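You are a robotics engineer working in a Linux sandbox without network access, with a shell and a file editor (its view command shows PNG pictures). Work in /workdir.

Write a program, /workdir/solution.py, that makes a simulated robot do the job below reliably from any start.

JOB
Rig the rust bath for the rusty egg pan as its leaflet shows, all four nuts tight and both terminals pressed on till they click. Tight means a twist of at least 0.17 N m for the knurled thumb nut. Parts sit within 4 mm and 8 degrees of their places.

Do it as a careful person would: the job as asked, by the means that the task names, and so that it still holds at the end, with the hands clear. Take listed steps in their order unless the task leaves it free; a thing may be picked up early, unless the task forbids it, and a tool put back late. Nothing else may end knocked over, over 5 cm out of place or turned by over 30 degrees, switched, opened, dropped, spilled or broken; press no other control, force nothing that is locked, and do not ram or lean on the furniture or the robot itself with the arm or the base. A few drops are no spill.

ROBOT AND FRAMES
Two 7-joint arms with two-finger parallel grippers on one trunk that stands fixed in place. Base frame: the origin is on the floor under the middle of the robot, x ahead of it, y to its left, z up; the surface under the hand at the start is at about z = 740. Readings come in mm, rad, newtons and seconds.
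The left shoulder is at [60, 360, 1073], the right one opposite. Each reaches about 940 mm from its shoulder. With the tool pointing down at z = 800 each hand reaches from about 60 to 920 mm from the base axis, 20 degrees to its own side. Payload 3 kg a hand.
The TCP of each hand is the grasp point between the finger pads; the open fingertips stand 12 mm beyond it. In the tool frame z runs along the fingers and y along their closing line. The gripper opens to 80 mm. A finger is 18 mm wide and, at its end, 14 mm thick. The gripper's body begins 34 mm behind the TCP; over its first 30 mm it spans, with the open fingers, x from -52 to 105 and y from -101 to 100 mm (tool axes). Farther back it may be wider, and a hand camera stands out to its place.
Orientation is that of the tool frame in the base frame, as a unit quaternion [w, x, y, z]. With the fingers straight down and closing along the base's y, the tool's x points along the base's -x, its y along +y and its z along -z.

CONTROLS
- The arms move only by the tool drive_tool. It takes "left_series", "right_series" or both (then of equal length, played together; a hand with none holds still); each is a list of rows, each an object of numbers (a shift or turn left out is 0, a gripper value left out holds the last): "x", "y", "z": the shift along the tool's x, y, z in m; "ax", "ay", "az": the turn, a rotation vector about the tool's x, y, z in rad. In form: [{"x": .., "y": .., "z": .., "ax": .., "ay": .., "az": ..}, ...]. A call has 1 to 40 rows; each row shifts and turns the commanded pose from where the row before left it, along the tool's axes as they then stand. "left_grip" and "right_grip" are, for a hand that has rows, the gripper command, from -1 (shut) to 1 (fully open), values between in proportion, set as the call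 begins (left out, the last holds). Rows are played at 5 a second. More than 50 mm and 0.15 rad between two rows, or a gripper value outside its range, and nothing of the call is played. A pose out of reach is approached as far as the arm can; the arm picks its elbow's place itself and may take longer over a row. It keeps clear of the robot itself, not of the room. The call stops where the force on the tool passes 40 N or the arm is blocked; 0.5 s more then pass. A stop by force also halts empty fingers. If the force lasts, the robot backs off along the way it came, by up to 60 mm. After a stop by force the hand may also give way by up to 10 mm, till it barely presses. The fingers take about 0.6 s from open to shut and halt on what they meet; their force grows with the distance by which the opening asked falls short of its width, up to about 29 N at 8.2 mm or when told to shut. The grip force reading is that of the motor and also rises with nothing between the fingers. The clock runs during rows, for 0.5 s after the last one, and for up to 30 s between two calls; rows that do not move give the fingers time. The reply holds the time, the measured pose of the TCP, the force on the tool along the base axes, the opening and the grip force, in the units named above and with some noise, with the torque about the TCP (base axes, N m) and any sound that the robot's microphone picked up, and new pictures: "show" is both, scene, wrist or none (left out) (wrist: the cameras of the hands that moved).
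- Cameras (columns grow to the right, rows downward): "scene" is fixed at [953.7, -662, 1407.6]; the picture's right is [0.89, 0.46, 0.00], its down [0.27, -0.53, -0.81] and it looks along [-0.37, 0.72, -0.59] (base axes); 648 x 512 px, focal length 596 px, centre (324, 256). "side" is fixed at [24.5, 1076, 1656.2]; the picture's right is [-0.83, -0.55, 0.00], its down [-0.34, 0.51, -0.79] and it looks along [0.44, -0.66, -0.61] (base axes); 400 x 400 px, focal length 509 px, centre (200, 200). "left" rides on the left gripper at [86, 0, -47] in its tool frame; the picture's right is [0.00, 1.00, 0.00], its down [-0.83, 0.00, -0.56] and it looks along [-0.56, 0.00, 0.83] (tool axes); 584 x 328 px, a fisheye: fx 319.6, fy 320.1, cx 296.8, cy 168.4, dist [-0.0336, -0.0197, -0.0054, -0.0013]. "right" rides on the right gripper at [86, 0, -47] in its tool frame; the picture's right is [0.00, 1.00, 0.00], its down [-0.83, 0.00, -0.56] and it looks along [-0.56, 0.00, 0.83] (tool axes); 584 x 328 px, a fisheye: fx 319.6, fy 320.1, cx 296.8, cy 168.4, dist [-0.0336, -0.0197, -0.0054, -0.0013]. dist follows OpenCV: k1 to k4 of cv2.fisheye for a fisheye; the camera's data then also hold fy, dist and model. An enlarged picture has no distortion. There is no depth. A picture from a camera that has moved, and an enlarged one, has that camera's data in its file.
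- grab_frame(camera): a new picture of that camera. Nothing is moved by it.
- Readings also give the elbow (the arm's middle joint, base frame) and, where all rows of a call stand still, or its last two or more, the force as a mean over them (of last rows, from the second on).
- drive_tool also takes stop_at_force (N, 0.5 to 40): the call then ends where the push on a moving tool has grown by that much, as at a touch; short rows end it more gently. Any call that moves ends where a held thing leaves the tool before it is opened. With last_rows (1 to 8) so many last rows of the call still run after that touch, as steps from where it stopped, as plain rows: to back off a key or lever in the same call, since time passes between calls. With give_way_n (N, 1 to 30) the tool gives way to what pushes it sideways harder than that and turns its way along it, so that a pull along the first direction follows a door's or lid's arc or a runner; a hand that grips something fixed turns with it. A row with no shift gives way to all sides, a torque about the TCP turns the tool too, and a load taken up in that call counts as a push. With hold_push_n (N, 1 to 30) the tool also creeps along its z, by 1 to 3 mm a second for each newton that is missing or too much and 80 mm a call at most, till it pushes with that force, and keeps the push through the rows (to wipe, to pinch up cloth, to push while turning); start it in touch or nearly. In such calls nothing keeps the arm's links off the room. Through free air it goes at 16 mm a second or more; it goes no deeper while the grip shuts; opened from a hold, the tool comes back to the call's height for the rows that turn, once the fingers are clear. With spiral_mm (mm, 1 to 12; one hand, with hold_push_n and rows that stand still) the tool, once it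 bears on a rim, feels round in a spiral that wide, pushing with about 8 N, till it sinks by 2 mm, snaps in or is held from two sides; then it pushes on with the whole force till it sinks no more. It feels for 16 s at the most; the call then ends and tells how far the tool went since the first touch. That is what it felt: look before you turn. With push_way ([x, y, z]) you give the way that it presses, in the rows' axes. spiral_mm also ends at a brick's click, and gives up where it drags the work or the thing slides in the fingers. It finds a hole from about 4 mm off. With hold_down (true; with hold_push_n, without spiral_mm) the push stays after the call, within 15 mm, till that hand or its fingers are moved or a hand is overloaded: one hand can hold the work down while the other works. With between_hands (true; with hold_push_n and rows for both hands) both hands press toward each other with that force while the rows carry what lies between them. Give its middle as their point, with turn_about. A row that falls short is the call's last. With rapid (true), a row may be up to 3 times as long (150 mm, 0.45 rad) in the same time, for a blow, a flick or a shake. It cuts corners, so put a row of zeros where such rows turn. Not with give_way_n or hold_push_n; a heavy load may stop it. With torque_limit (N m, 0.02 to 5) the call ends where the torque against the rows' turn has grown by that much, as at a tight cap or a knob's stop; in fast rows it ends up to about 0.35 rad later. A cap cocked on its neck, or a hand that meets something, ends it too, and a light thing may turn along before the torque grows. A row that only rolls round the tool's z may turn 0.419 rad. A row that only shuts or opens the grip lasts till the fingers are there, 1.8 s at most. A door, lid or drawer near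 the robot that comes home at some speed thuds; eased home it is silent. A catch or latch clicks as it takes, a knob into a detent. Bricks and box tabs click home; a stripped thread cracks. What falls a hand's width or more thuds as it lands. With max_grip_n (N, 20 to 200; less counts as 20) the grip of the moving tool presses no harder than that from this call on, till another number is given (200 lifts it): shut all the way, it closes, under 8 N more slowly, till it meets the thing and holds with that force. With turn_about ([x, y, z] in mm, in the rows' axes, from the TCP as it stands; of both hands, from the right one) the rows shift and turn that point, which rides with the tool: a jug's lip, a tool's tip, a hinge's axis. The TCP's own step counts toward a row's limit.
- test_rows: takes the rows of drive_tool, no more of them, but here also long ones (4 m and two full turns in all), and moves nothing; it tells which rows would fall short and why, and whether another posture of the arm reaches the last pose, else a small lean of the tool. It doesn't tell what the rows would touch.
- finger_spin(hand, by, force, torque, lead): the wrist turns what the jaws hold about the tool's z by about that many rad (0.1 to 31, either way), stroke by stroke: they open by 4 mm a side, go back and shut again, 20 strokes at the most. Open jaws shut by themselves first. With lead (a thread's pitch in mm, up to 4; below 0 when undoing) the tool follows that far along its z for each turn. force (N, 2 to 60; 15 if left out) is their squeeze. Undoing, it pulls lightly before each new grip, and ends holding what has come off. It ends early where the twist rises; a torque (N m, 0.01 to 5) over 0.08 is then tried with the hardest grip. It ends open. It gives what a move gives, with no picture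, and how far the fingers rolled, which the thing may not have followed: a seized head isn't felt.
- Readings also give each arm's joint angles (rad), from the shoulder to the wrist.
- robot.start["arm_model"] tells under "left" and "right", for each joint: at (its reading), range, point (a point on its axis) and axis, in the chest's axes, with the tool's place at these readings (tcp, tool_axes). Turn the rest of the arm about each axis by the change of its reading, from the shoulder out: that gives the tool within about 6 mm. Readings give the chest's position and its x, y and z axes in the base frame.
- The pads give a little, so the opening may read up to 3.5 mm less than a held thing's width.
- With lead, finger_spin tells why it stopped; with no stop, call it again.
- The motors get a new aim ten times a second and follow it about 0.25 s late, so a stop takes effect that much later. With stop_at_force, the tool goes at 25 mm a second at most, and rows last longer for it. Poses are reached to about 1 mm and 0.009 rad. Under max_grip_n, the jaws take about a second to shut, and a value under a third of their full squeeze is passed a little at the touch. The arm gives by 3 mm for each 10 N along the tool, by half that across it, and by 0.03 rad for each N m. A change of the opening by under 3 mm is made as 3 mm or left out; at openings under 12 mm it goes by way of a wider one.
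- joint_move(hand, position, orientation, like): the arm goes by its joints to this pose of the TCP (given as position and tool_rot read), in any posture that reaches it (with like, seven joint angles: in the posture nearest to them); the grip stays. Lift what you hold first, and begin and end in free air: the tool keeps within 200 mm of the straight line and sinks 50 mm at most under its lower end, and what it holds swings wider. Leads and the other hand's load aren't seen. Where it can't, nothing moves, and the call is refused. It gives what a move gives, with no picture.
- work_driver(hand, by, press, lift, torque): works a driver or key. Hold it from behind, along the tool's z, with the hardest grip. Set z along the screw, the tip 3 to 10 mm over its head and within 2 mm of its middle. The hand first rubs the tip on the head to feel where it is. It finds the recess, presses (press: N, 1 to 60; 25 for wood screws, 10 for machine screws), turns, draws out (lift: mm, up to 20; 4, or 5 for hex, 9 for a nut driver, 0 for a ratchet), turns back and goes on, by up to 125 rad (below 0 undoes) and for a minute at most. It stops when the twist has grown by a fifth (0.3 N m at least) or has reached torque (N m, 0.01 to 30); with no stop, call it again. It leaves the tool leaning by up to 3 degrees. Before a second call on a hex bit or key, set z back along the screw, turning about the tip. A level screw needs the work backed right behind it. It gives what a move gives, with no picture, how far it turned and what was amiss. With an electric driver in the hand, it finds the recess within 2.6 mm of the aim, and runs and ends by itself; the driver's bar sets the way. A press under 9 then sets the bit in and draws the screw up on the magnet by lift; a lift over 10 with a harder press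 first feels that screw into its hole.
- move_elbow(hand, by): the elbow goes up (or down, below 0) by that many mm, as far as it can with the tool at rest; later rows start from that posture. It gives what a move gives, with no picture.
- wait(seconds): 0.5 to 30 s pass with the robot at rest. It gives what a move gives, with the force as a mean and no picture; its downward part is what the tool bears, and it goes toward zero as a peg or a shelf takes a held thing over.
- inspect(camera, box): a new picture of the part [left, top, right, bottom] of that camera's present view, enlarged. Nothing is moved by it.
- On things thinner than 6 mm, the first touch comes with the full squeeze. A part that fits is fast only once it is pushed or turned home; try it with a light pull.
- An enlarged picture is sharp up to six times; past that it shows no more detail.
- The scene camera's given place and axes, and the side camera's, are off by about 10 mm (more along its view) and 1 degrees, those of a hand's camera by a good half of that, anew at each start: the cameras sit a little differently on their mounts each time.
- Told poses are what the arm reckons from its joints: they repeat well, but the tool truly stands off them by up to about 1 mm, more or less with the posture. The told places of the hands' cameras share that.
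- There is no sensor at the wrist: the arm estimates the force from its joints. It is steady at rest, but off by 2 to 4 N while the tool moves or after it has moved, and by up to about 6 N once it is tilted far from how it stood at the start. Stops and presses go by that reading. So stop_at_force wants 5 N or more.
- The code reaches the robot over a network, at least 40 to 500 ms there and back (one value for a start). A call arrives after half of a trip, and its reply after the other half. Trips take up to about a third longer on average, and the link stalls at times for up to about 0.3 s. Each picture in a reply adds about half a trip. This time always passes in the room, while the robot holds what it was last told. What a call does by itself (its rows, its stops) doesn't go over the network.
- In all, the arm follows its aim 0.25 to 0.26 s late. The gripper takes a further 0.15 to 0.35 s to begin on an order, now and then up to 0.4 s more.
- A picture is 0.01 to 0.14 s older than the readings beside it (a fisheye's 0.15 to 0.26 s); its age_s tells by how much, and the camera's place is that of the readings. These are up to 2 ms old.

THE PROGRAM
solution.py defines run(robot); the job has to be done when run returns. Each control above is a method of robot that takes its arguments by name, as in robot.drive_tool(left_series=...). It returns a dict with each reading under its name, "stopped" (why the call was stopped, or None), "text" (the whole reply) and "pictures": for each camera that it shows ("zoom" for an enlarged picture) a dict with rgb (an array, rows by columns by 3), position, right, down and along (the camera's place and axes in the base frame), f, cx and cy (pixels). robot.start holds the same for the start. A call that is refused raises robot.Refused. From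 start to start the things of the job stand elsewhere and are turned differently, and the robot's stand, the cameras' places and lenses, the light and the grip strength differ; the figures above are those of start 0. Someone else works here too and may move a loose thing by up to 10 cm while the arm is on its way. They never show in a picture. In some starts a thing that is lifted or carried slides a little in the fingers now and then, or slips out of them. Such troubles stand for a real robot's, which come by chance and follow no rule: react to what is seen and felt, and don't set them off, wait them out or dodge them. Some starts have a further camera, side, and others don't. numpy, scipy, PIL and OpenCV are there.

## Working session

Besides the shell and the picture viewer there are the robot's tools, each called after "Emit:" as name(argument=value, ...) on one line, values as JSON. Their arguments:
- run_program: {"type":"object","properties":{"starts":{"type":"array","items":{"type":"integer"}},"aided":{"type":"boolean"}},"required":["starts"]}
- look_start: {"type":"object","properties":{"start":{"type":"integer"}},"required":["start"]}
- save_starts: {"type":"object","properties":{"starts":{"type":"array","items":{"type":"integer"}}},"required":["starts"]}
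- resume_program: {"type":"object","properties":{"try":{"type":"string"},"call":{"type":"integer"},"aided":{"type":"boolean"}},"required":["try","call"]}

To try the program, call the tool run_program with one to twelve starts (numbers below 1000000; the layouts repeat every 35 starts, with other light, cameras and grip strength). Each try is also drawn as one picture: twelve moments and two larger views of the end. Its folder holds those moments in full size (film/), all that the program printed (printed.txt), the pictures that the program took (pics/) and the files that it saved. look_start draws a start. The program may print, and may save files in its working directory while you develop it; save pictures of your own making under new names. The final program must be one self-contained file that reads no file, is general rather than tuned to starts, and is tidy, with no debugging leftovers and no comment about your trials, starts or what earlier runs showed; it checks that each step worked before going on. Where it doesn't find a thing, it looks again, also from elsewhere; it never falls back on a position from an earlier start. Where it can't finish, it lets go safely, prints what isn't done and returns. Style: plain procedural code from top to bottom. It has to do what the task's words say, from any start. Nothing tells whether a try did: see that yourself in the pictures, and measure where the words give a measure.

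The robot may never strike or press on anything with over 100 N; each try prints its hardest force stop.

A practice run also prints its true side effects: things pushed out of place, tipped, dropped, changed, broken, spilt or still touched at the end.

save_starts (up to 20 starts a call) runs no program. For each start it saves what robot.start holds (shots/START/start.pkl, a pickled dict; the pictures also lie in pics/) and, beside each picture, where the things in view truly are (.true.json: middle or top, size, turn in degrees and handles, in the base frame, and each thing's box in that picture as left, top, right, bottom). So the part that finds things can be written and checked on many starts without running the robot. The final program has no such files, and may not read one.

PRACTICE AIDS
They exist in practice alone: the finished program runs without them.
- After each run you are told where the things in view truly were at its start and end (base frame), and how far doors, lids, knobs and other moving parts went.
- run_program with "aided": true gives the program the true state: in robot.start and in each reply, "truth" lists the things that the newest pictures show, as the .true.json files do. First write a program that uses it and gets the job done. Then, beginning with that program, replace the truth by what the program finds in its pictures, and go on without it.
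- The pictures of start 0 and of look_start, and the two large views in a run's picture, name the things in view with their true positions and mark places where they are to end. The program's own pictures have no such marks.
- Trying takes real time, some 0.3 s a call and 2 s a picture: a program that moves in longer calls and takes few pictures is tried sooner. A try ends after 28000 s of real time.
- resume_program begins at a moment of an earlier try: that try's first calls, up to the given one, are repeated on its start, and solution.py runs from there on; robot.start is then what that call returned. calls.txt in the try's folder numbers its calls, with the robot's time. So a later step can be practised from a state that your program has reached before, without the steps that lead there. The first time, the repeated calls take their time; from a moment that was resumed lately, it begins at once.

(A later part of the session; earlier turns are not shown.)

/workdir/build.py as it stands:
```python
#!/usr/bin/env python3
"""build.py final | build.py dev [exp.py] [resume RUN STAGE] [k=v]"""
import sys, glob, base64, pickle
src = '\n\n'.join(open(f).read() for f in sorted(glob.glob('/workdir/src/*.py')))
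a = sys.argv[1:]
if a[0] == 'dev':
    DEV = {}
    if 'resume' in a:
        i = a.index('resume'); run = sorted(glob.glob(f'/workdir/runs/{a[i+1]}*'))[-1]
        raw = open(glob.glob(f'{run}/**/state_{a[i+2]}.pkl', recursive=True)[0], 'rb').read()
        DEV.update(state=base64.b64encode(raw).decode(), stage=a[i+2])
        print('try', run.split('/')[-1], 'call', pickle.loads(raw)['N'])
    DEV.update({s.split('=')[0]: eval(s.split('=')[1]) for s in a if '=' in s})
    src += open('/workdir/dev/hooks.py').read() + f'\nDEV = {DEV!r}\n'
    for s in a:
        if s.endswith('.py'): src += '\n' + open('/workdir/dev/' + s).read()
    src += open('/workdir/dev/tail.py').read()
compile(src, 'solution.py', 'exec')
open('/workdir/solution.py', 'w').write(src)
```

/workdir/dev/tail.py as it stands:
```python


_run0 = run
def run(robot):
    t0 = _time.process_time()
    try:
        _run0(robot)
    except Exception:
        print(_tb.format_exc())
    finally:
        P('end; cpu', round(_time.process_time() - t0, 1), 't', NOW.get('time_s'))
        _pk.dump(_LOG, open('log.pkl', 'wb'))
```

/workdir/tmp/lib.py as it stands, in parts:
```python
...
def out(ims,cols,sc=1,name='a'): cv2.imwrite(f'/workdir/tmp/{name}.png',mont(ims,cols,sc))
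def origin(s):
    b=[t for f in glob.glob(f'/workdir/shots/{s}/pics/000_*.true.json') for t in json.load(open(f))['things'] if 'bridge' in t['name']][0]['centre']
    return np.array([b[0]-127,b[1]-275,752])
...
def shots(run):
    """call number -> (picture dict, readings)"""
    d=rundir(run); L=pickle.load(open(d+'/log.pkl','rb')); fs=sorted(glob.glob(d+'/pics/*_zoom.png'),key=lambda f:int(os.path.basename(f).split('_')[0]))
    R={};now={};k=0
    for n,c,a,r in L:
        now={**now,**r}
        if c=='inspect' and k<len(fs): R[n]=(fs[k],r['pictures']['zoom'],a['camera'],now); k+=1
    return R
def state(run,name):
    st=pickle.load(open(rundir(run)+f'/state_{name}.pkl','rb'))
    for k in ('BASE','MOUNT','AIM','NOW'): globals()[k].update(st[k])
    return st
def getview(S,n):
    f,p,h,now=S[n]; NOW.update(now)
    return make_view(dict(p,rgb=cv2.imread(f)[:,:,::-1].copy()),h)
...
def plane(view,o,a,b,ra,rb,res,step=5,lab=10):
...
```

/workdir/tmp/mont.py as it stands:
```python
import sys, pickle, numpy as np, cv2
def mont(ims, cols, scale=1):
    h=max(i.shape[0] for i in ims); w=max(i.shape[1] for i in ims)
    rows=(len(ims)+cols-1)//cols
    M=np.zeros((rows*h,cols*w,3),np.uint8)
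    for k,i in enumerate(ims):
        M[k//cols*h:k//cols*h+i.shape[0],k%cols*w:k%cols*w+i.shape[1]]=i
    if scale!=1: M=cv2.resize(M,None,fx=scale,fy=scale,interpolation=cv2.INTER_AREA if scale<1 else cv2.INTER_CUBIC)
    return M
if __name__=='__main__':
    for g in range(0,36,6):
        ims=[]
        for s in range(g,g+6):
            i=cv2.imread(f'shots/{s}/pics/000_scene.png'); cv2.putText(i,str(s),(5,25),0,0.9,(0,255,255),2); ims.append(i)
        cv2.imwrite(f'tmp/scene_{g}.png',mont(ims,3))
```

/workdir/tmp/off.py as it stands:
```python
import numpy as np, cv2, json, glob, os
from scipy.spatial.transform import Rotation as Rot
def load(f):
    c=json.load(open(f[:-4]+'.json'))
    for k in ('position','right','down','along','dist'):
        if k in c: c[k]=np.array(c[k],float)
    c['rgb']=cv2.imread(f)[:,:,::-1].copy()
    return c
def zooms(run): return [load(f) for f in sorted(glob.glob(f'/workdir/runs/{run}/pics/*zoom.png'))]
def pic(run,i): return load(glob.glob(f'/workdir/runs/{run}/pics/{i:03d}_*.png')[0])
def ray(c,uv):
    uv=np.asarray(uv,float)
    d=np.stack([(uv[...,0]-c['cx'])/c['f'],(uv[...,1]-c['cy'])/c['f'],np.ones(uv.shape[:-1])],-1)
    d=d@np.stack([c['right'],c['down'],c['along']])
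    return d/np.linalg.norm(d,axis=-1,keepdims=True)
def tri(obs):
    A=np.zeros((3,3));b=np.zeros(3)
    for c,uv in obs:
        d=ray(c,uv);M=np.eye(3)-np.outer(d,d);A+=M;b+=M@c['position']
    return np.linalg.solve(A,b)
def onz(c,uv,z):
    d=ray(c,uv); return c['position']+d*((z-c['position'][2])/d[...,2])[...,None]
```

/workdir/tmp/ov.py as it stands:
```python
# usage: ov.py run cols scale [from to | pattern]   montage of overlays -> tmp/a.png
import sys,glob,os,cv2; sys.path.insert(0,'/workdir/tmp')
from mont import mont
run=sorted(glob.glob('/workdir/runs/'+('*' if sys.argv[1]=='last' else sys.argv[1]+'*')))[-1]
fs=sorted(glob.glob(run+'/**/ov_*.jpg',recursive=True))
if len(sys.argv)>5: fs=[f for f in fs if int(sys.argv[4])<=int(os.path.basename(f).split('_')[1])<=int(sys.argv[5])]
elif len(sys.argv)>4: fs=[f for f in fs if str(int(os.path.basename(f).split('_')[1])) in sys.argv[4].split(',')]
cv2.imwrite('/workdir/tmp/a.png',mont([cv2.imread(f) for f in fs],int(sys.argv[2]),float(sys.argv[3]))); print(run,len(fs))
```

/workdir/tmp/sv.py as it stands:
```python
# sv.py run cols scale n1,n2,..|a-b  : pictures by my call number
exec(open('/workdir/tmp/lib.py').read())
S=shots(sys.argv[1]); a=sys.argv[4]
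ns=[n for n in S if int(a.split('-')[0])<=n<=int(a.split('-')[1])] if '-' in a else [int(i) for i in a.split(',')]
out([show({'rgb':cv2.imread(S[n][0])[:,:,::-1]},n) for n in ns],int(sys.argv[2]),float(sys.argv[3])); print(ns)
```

Emit:
resume_program(try="011_start2", call=248)

```text
start 2: the program ran to its end; ended at 809 s after 134 calls; force stops 0; side effects: none; picture: runs/012_start2/film.png
truly, at the start (base frame, mm): plastic screen middle [658.0, 105.0, 814.0], turned -90.0 degrees; plastic screen middle [713.0, 105.0, 814.0], turned -90.0 degrees; steel anode middle [545.0, -80.0, 825.0], turned -90.0 degrees; steel anode middle [545.0, -135.0, 825.0], turned -90.0 degrees; steel anode middle [545.0, -190.0, 825.0], turned -90.0 degrees; steel anode middle [545.0, -245.0, 825.0], turned -90.0 degrees; rusty egg pan middle [650.0, -120.0, 840.0], turned -90.0 degrees; wooden bridge middle [637.0, 380.0, 772.0], turned -90.0 degrees; short copper link middle [430.0, 380.0, 767.0], turned -90.0 degrees; short copper link middle [478.0, 380.0, 767.0], turned -90.0 degrees; long copper link middle [526.0, 380.0, 767.0], turned -90.0 degrees; copper terminal link middle [574.0, 380.0, 775.0], turned -90.0 degrees; stem thermometer middle [696.0, -120.0, 764.0], turned 23.0 degrees; knurled thumb nut middle [651.0, -284.0, 760.0], turned 114.0 degrees; knurled thumb nut middle [511.0, -113.0, 760.0], turned 2.0 degrees; knurled thumb nut middle [601.0, -130.0, 760.0], turned -31.0 degrees
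truly, at the end (base frame, mm): plastic screen middle [477.0, 105.0, 828.0], turned -90.0 degrees; plastic screen middle [542.0, 105.0, 828.0], turned -90.0 degrees; steel anode middle [568.0, 196.0, 839.0], turned -90.0 degrees; steel anode middle [452.0, 196.0, 839.0], turned -90.0 degrees; steel anode middle [568.0, 16.0, 839.0], turned -90.0 degrees; steel anode middle [452.0, 15.0, 839.0], turned -95.0 degrees; rusty egg pan middle [510.0, 105.0, 854.0], turned -90.0 degrees; wooden bridge middle [510.0, 104.0, 878.0], turned -90.0 degrees; short copper link middle [509.0, 197.0, 899.0], turned 180.0 degrees; short copper link middle [510.0, 16.0, 899.0], turned -179.0 degrees; long copper link middle [569.0, 105.0, 902.0], turned -90.0 degrees; copper terminal link middle [451.0, 104.0, 910.0], turned -90.0 degrees; stem thermometer middle [696.0, -120.0, 764.0], turned 23.0 degrees; knurled thumb nut middle [651.0, -284.0, 760.0], turned 114.0 degrees; knurled thumb nut middle [511.0, -113.0, 760.0], turned 2.0 degrees; knurled thumb nut middle [452.0, 15.0, 912.0], turned -64.0 degrees
.55 | [-0.3 -0.  -1. ] [-0.  -0.5  0. ] 0.67 | [-0.5 -0.1 -0.9] [ 0.  -0.6 -0.1] 0.67
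[310]   > drive_tool stopped in row 6 (left hand): touch
[310] long link down False [ 58.   -2.6 149.3] [-0.2  0.2 -0.3] [ 0.3 -0.2  1.3]
[311] open 21.4 [ 0.4 -0.7  1. ]
[314] terminal link found [ 62.8 275.2  14. ] [ 0.  -0.   0.1] 0.67
[321] grip 15.4 [ 1.6 -0.1 -0.1] [ 0.8 -0.6  1. ] [-0.4  0.2  0. ]
[329] terminal link inhand [ 0.1 -0.2  0.2] [-0.  -0.9 -0. ] 0.75 | [-0.  -0.1 -1.5] [-0.   0.   0.1] 0.60 | [ 0.3 -0.1  0.4] [ 0.   0.2 -0.1] 0.52
[330]   > drive_tool stopped in row 5 (left hand): touch
[330] terminal link down False [-57.1  -3.4 154.5] [0.1 0.3 0.2] [ 1.1  0.2 -0.4]
[331] open 21.4 [ 0.8 -0.3 -0.3]
[333] === checkpoint links t 583.7
[336] nut link found [  90.7 -234.6    0. ] [-0.  0.  0.] 0.77
[343] grip 25.2 [-0.9 -2.1  0. ] [ 0.3 -0.  -0.1] [-0.   0.1  0.2]
[351] nut link inhand [ 0.5  0.  -1. ] [-0.  -0.4 -0. ] 0.88 | [ 0.  0. -0.] [0. 0. 0.] 0.00 | [ 0.5  0.  -1. ] [-0.  -0.5 -0. ] 0.85
[352]   > drive_tool stopped in row 7 (right hand): touch
[352] touch False [-57.5 -90.  157.5] [-0.5 -0.1 -0.1] [-0.8 -1.4  1. ]
[353] === checkpoint nut t 612.9
[354]   > finger_spin fingers rolled: 17.279 | strokes: 7
[354] spin [-58.6 -89.9 156.2] [ -0.4  -0.1 -90.9] [-0.7 -0.2  0.8] 37.6 677.2
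[356]   > finger_spin fingers rolled: 15.708 | strokes: 6
[356] spin [-58.8 -89.7 156. ] [ -0.3   0.3 -91.3] [-2.3 -2.7 -0.2] 37.6 739.8
[358]   > finger_spin fingers rolled: 5.236 | strokes: 4 | stopped: the twist at the wrist rose to the torque asked for
[358] spin [-57.9 -89.6 155.7] [-0.   0.7 23.4] [ 0.  -2.  -0.1] 37.8 776.9
[362] red link found [ -31.5 -353.    -0. ] [-0. -0.  0.] 0.91
[369] grip 18.0 [-1.8 -1.   0.4] [ 0.5 -0.1 -0.1] [-0.1  0.   0.1]
[375] red link inhand [-0.6 -0.3  0.1] [-0.  -0.6 -0. ] 0.91 | [-0.  0. -0.] [ 0. -0.  0.] 0.00 | [-0.6 -0.3  0.1] [-0.  -0.6 -0. ] 0.91
[376]   > drive_tool stopped in row 5 (right hand): touch
[376] touch False [-57.4  -0.1 166.8] [-0.1 -0.   0. ] [-2.6 -1.4  1.3]
[377]   > drive_tool stopped in row 5 (right hand): touch
[377] press 12 False [-57.4  -0.1 166.6] [-0.1 -0.   0. ] [-1.8 -2.5  1.8]
[378]   > drive_tool stopped in row 5 (right hand): touch
[378] press 20 False [-57.9   0.1 166.2] [-0.1 -0.   0. ] [-1.  -1.5  1.8]
[379]   > drive_tool stopped in row 5 (right hand): touch
[379] press 28 False [-57.9   0.1 166.2] [-0.1 -0.   0. ] [-1.6 -0.8  2.7]
[382] === checkpoint red t 809.3
[382] end; cpu 1.5 t 809.3
```

```bash
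cd /workdir; cut -c1-200 runs/012_start2/printed.txt | head -24; python3 tmp/ov.py 012 6 0.55; cp tmp/a.png tmp/b.png; python3 tmp/sv.py 012 5 0.6 352-382
```

```text
[252] stale ((-0.5419298142792854, -0.089089872896011), 0.9449716174179763) [-0.1  0.1  0.1] [-0.   0.  -0.1]
[254] short link found [-80.8 274.7  14. ] [ 0. -0.  0.] 0.63
[261] grip 15.2 [ 0.  -1.2 -0.5] [-0.  -0.1  0.4] [0.1 0.  0.2]
[269] short link inhand [-0.  -0.1  1.1] [-0.  -0.7  0. ] 0.53 | [ 0.1 -0.   0.6] [ 0.  -0.5  0. ] 0.37 | [-0.  -0.1  0.6] [ 0.  -0.7 -0. ] 0.41
[270]   > drive_tool stopped in row 6 (left hand): touch
[270] short link down False [ -3.6  90.7 146.8] [ -0.2  -0.4 -90.2] [ 2.8  0.8 -0.6]
[271] open 21.2 [2.  0.8 0.2]
[274] short link found [-32.7 274.8  14. ] [-0. -0.  0.] 0.68
[281] grip 15.2 [-0.2 -0.8 -0.4] [-0.4  0.1 -0.2] [ 0.2  0.1 -0.2]
[289] short link inhand [-0.1  0.1  1. ] [-0.  -1.1  0.2] 0.90 | [ 0.4  0.  -0.5] [0.  0.3 0. ] 0.83 | [ 0.2  0.1 -0.5] [0.  0.2 0.1] 0.72
[290]   > drive_tool stopped in row 6 (left hand): touch
[290] short link down False [ -2.6 -89.4 146. ] [  0.3   0.  -89.8] [0.5 0.7 1.8]
[291] open 21.2 [0.3 0.8 1.4]
[294] long link found [ 15.2 275.   14. ] [ 0.  -0.   0.1] 0.6
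[301] grip 15.4 [-0.2 -0.4 -0.8] [ 0.2  0.2 -0. ] [0.2 0.2 0.1]
[309] long link inhand [ 0.1 -0.1 -0.4] [ 0.  -0.3 -0. ] 0.55 | [-0.3 -0.  -1. ] [-0.  -0.5  0. ] 0.67 | [-0.5 -0.1 -0.9] [ 0.  -0.6 -0.1] 0.67
[310]   > drive_tool stopped in row 6 (left hand): touch
[310] long link down False [ 58.   -2.6 149.3] [-0.2  0.2 -0.3] [ 0.3 -0.2  1.3]
[311] open 21.4 [ 0.4 -0.7  1. ]
[314] terminal link found [ 62.8 275.2  14. ] [ 0.  -0.   0.1] 0.67
[321] grip 15.4 [ 1.6 -0.1 -0.1] [ 0.8 -0.6  1. ] [-0.4  0.2  0. ]
[329] terminal link inhand [ 0.1 -0.2  0.2] [-0.  -0.9 -0. ] 0.75 | [-0.  -0.1 -1.5] [-0.   0.   0.1] 0.60 | [ 0.3 -0.1  0.4] [ 0.   0.2 -0.1] 0.52
[330]   > drive_tool stopped in row 5 (left hand): touch
[330] terminal link down False [-57.1  -3.4 154.5] [0.1 0.3 0.2] [ 1.1  0.2 -0.4]
/workdir/runs/012_start2 18
[353, 355, 357, 359, 362, 374, 375, 382]
```

View /workdir/tmp/b.png

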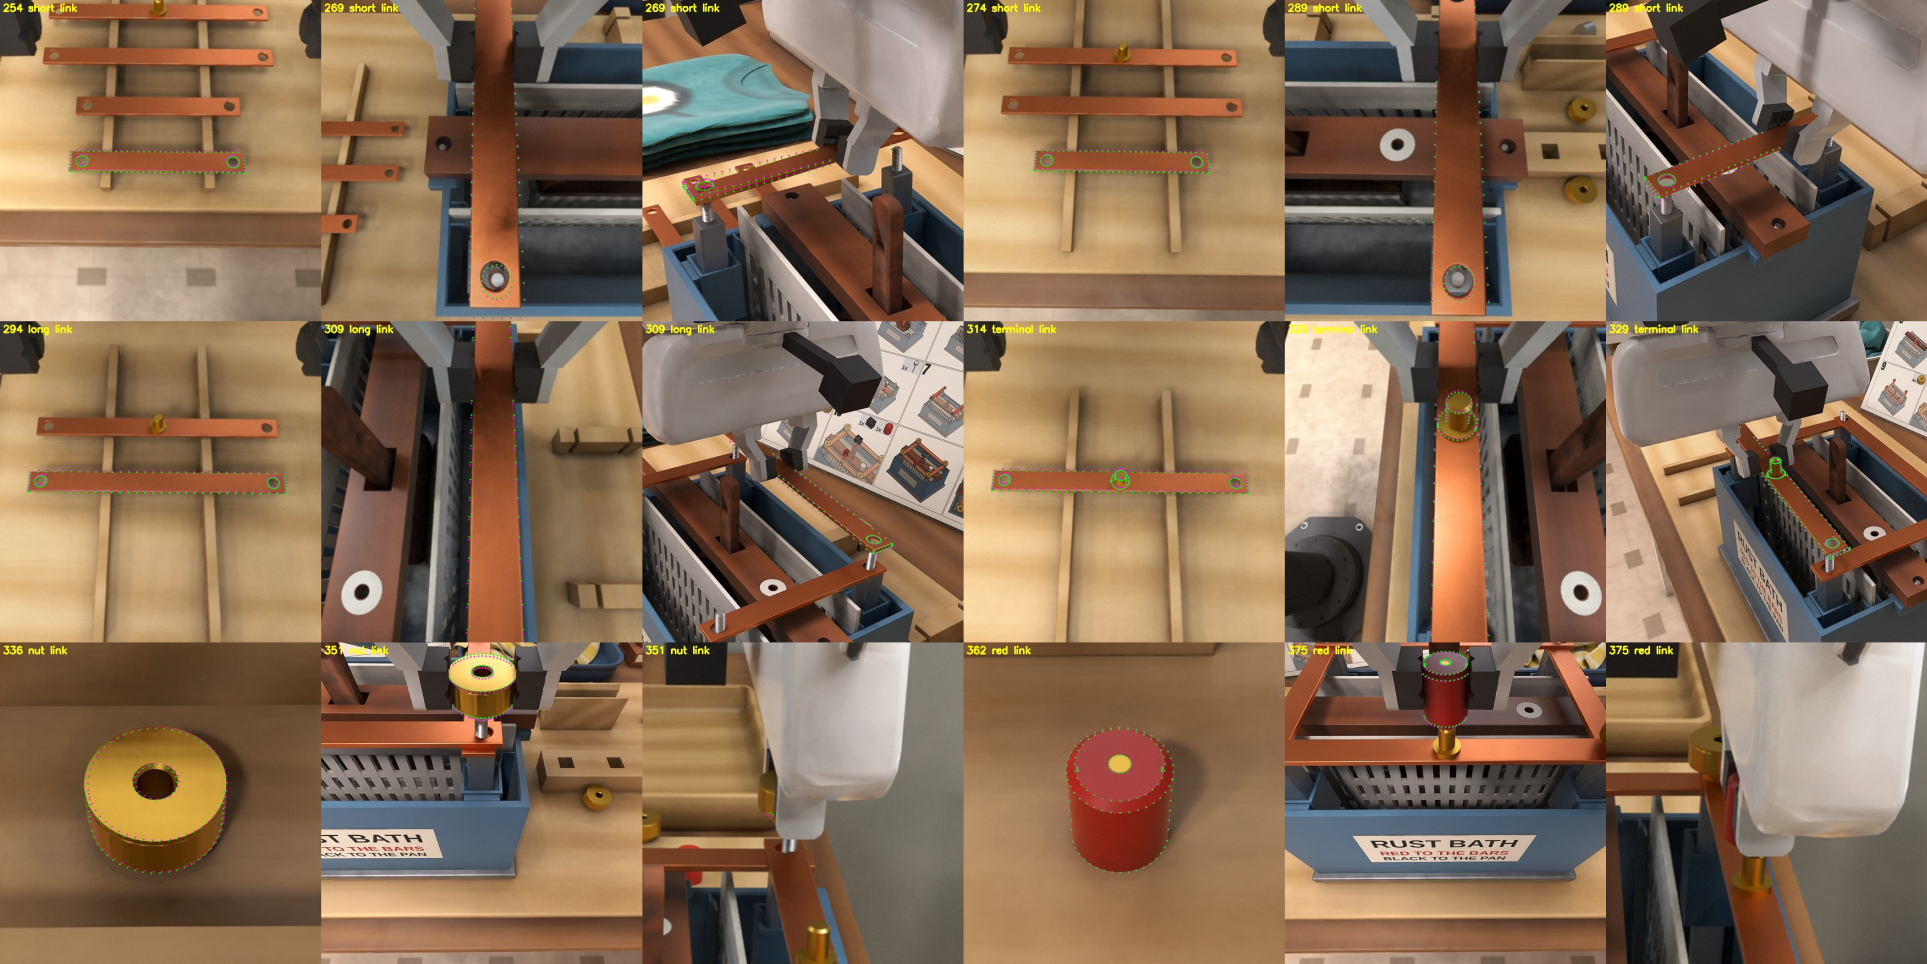

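View /workdir/tmp/a.png

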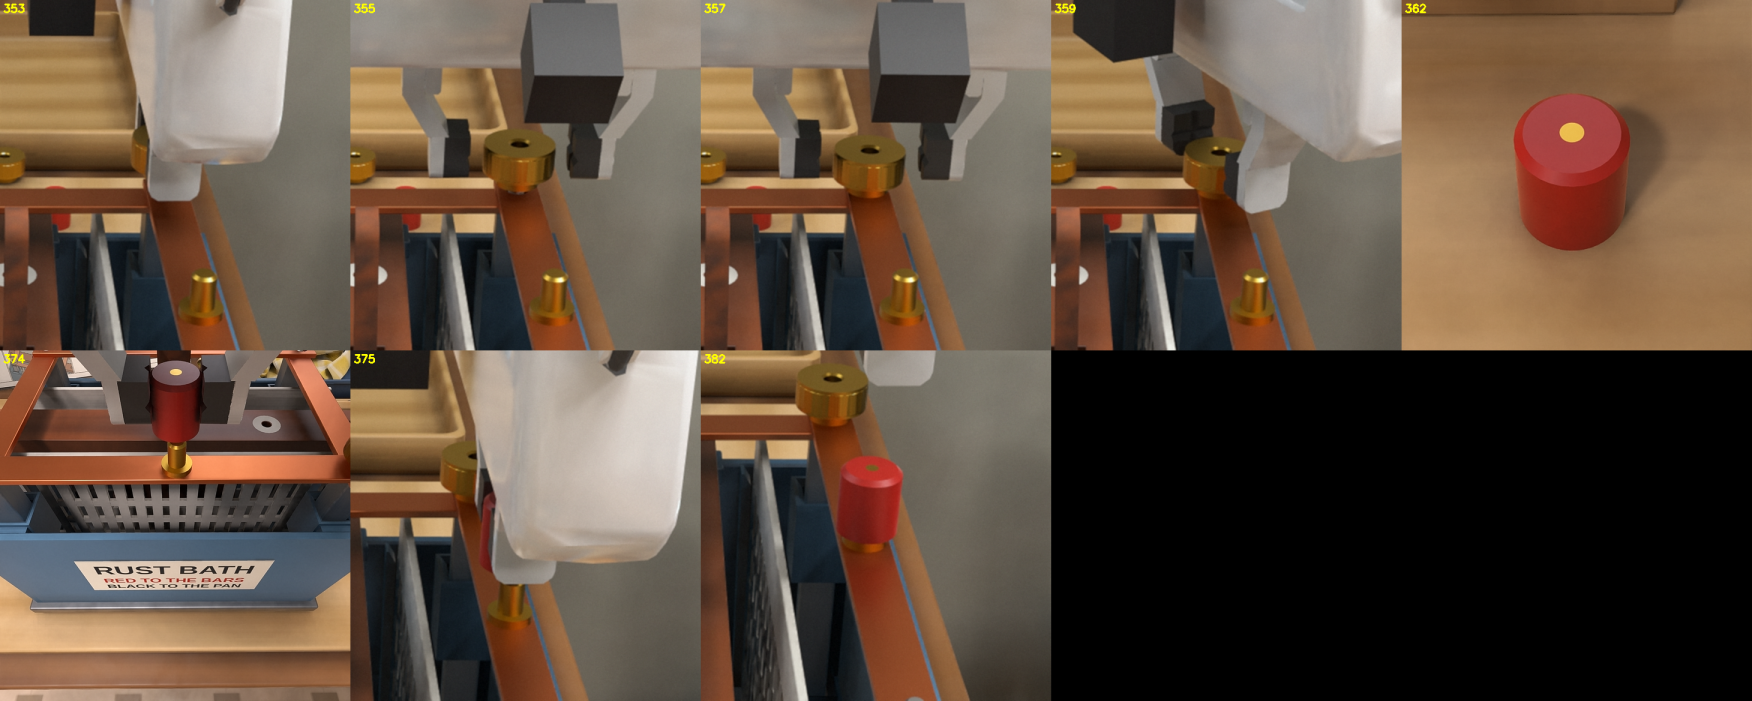

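```bash
cd /workdir
python3 - <<'EOF'
exec(open('/workdir/tmp/lib.py').read())
for s in range(35):
    O=origin(s); T={}
    for f in glob.glob(f'/workdir/shots/{s}/pics/000_*.true.json'):
        for t in json.load(open(f))['things']:
            if 'nut' in t['name'] or 'therm' in t['name']: T[(t['name'][:4],tuple(t['centre']))]=t
    print(s,O[:2].astype(int).tolist(),' '.join(f"{k[0][0]}({t['centre'][0]-O[0]:.0f},{t['centre'][1]-O[1]:.0f},{t['centre'][2]-752:.0f}|{t['tilt']})" for k,t in sorted(T.items())))
S=shots('011'); state('011','anodes')
ims=[plane(getview(S,n),o,(0,-1,0),(1,0,0),ra,rb,res,10,20) for n,o,ra,rb,res in ((140,(0,0,22),(140,300),(-20,200),.35),(160,(0,0,46),(140,300),(-20,200),.35),(145,(0,0,22),(300,400),(0,70),.15),(63,(0,0,25),(-120,120),(100,260),.35))]
out(ims,4)
EOF
```

```text
0 [560, 105] k(-54,-274,8|0) k(119,-41,8|0) k(208,-224,8|0) s(180,-148,12|90)
1 [460, 155] k(-14,-250,8|0) k(97,-205,8|0) k(206,-179,8|0) s(47,-396,12|90)
2 [510, 105] k(1,-218,8|0) k(91,-235,8|0) k(141,-389,8|0) s(186,-225,12|90)
3 [510, 155] k(-33,-340,8|0) k(81,-269,8|0) k(118,-340,8|0) s(209,-395,12|90)
4 [460, 55] k(-55,-415,8|0) k(-31,-254,8|0) k(76,-158,8|0) s(193,-360,12|90)
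5 [510, 155] k(-104,-281,8|0) k(-67,-433,0|90) k(33,-390,8|0) s(211,-253,12|90)
6 [460, 155] k(-102,-213,8|0) k(-15,-413,8|0) k(83,-338,8|0) s(81,-433,28|180)
7 [460, 155] k(-126,52,-1|28) k(92,-293,8|0) k(215,-162,8|0) s(-72,-406,12|90)
8 [510, 5] k(-34,-377,8|0) k(3,-332,8|0) k(226,-184,8|0) s(-61,-247,12|90)
9 [460, 105] k(-85,-405,8|0) k(-52,-254,8|0) k(-47,-172,8|0) s(171,-142,12|90)
10 [560, 55] k(-129,-283,0|90) k(85,-205,8|0) k(95,-324,8|0) s(42,-385,12|90)
11 [560, 55] k(61,-397,8|0) k(87,-216,8|0) k(201,-303,8|0) s(117,-139,12|90)
12 [510, 155] k(-128,-267,0|90) k(-10,-397,8|0) k(-5,-161,8|0) s(181,-296,12|90)
13 [510, 5] k(-32,-295,8|0) k(99,-155,8|0) k(105,-378,8|0) s(107,-295,12|90)
14 [460, 55] k(-72,-202,8|0) k(77,-175,8|0) k(97,-339,8|0) s(187,-228,12|90)
15 [460, 155] k(-106,-397,8|0) k(69,-395,8|0) k(215,-171,8|0) s(180,-406,12|90)
16 [510, 105] k(-126,-117,-1|33) k(-88,-416,8|0) k(64,-393,8|0) s(-92,-350,12|90)
17 [560, 55] k(-130,-120,0|90) k(-25,-221,8|0) k(101,-215,8|0) s(-37,-325,12|90)
18 [460, 55] k(-13,-350,8|0) k(83,-239,8|0) k(97,-434,0|90) s(223,-348,12|90)
19 [360, 55] k(2,-367,8|0) k(77,-322,8|0) k(225,-153,8|0) s(84,-183,12|90)
20 [460, 55] k(-114,-114,8|0) k(74,-299,8|0) k(132,-308,8|0) s(223,-375,12|90)
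21 [510, 105] k(-34,-306,8|0) k(82,-284,8|0) k(203,-177,8|0) s(102,-343,12|90)
22 [510, 155] k(-6,-417,8|0) k(107,-402,8|0) k(180,-335,8|0) s(-5,-194,12|90)
23 [510, 105] k(-129,-352,0|90) k(-52,-415,8|0) k(169,-383,8|0) s(203,-176,12|90)
24 [460, 5] k(-126,-69,0|55) k(-64,-404,8|0) k(-25,-222,8|0) s(207,-190,12|90)
25 [460, 105] k(2,-267,8|0) k(29,-398,8|0) k(124,-140,8|0) s(-41,-262,12|90)
26 [460, 55] k(-61,-303,8|0) k(48,-392,8|0) k(71,-279,8|0) s(209,-302,12|90)
27 [460, 55] k(-85,-239,8|0) k(-37,-331,8|0) k(85,-416,8|0) s(195,-183,12|90)
28 [460, 105] k(-127,-243,0|90) k(-25,-349,8|0) k(-3,-205,8|0) s(8,-405,12|90)
29 [560, 55] k(-33,159,8|0) k(79,-272,8|0) k(120,-408,8|0) s(165,-370,12|90)
30 [560, 205] k(-50,-155,8|0) k(99,-286,8|0) k(180,-222,8|0) s(183,-290,12|90)
31 [460, 55] k(44,-409,8|0) k(114,-144,8|0) k(120,-65,8|0) s(98,-347,12|90)
32 [510, 105] k(-86,-247,8|0) k(60,-398,8|0) k(73,-264,8|0) s(1,-384,12|90)
33 [510, 205] k(-112,-12,8|0) k(78,-161,8|0) k(196,-277,8|0) s(54,-392,12|90)
34 [560, 55] k(-4,-335,8|0) k(75,-186,8|0) k(224,-188,8|0) s(185,-320,12|90)
```

View /workdir/tmp/a.png

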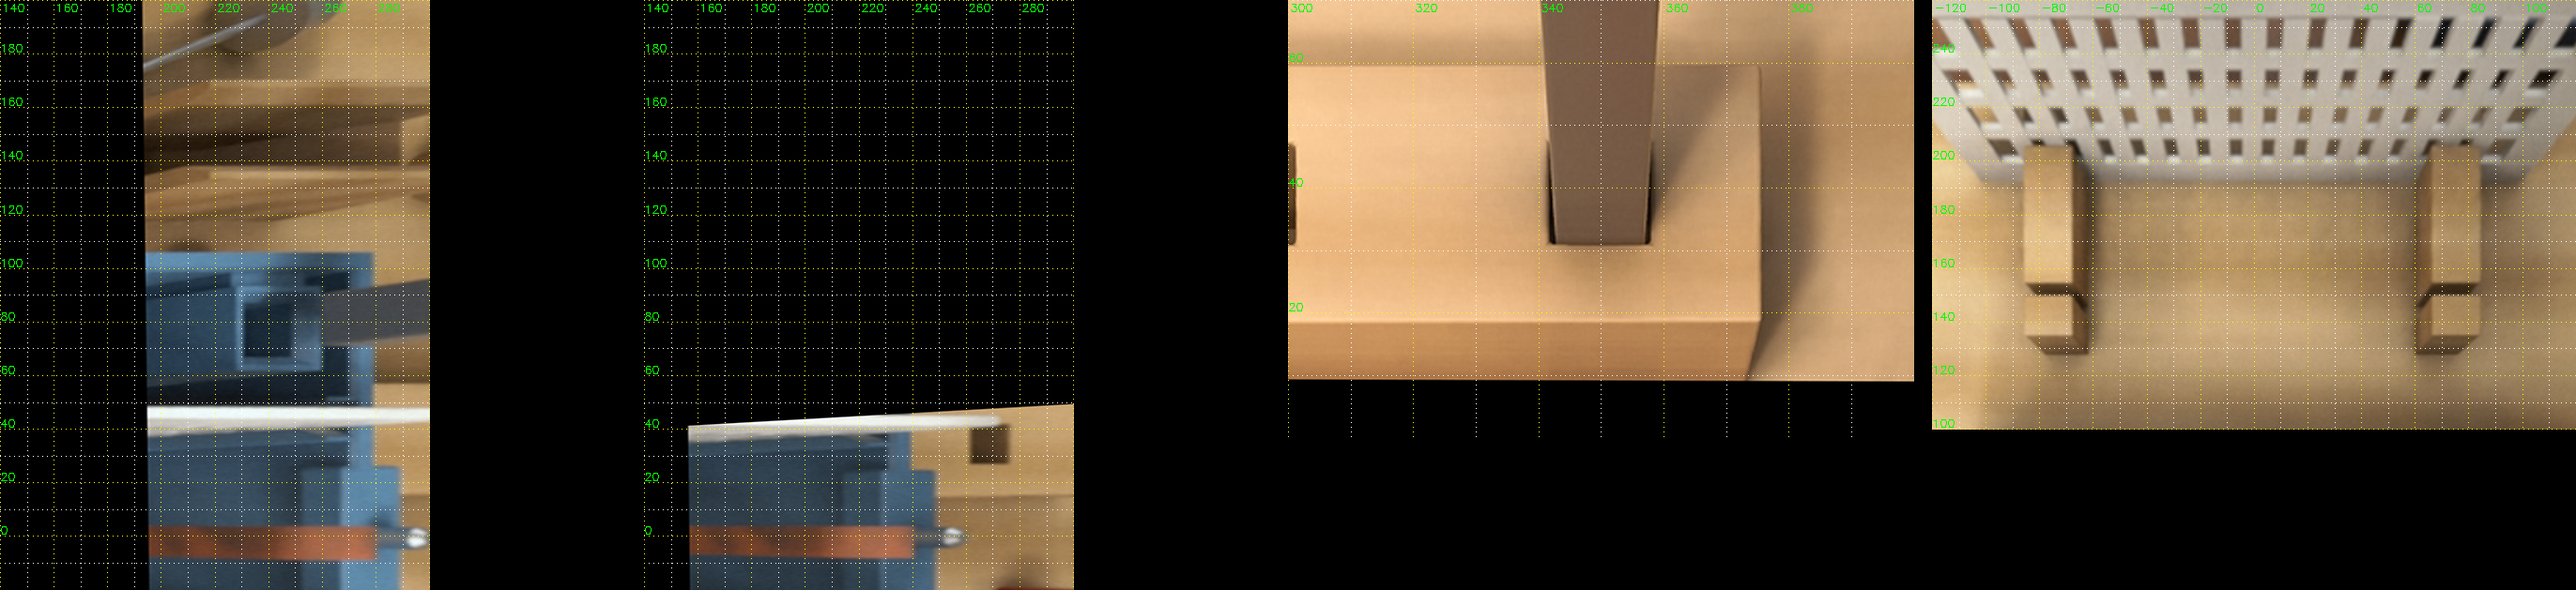

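```bash
cd /workdir && ls && wc -l src/* dev/* tmp/*.py build.py
```

```text
build.py
dev
lib0.py
lib1.py
old
pics
runs
shots
solution.py
src
start0
tmp
   77 src/00_head.py
   92 src/10_shapes.py
   48 src/15_kit.py
  158 src/20_vision.py
  129 src/30_motion.py
   86 src/40_calibrate.py
   29 dev/common.py
   55 dev/e1.py
   76 dev/e2.py
   42 dev/e3.py
   52 dev/hooks.py
   12 dev/tail.py
   40 tmp/fing.py
   24 tmp/fing2.py
   24 tmp/fing3.py
   77 tmp/lib.py
   37 tmp/meas.py
   15 tmp/mont.py
   22 tmp/off.py
    8 tmp/ov.py
    5 tmp/sv.py
    5 tmp/t1.py
   21 tmp/t2.py
   30 tmp/t3.py
   21 tmp/t4.py
   51 tmp/tankfit.py
   42 tmp/tankfit2.py
   18 tmp/zm.py
   19 build.py
 1315 total
```

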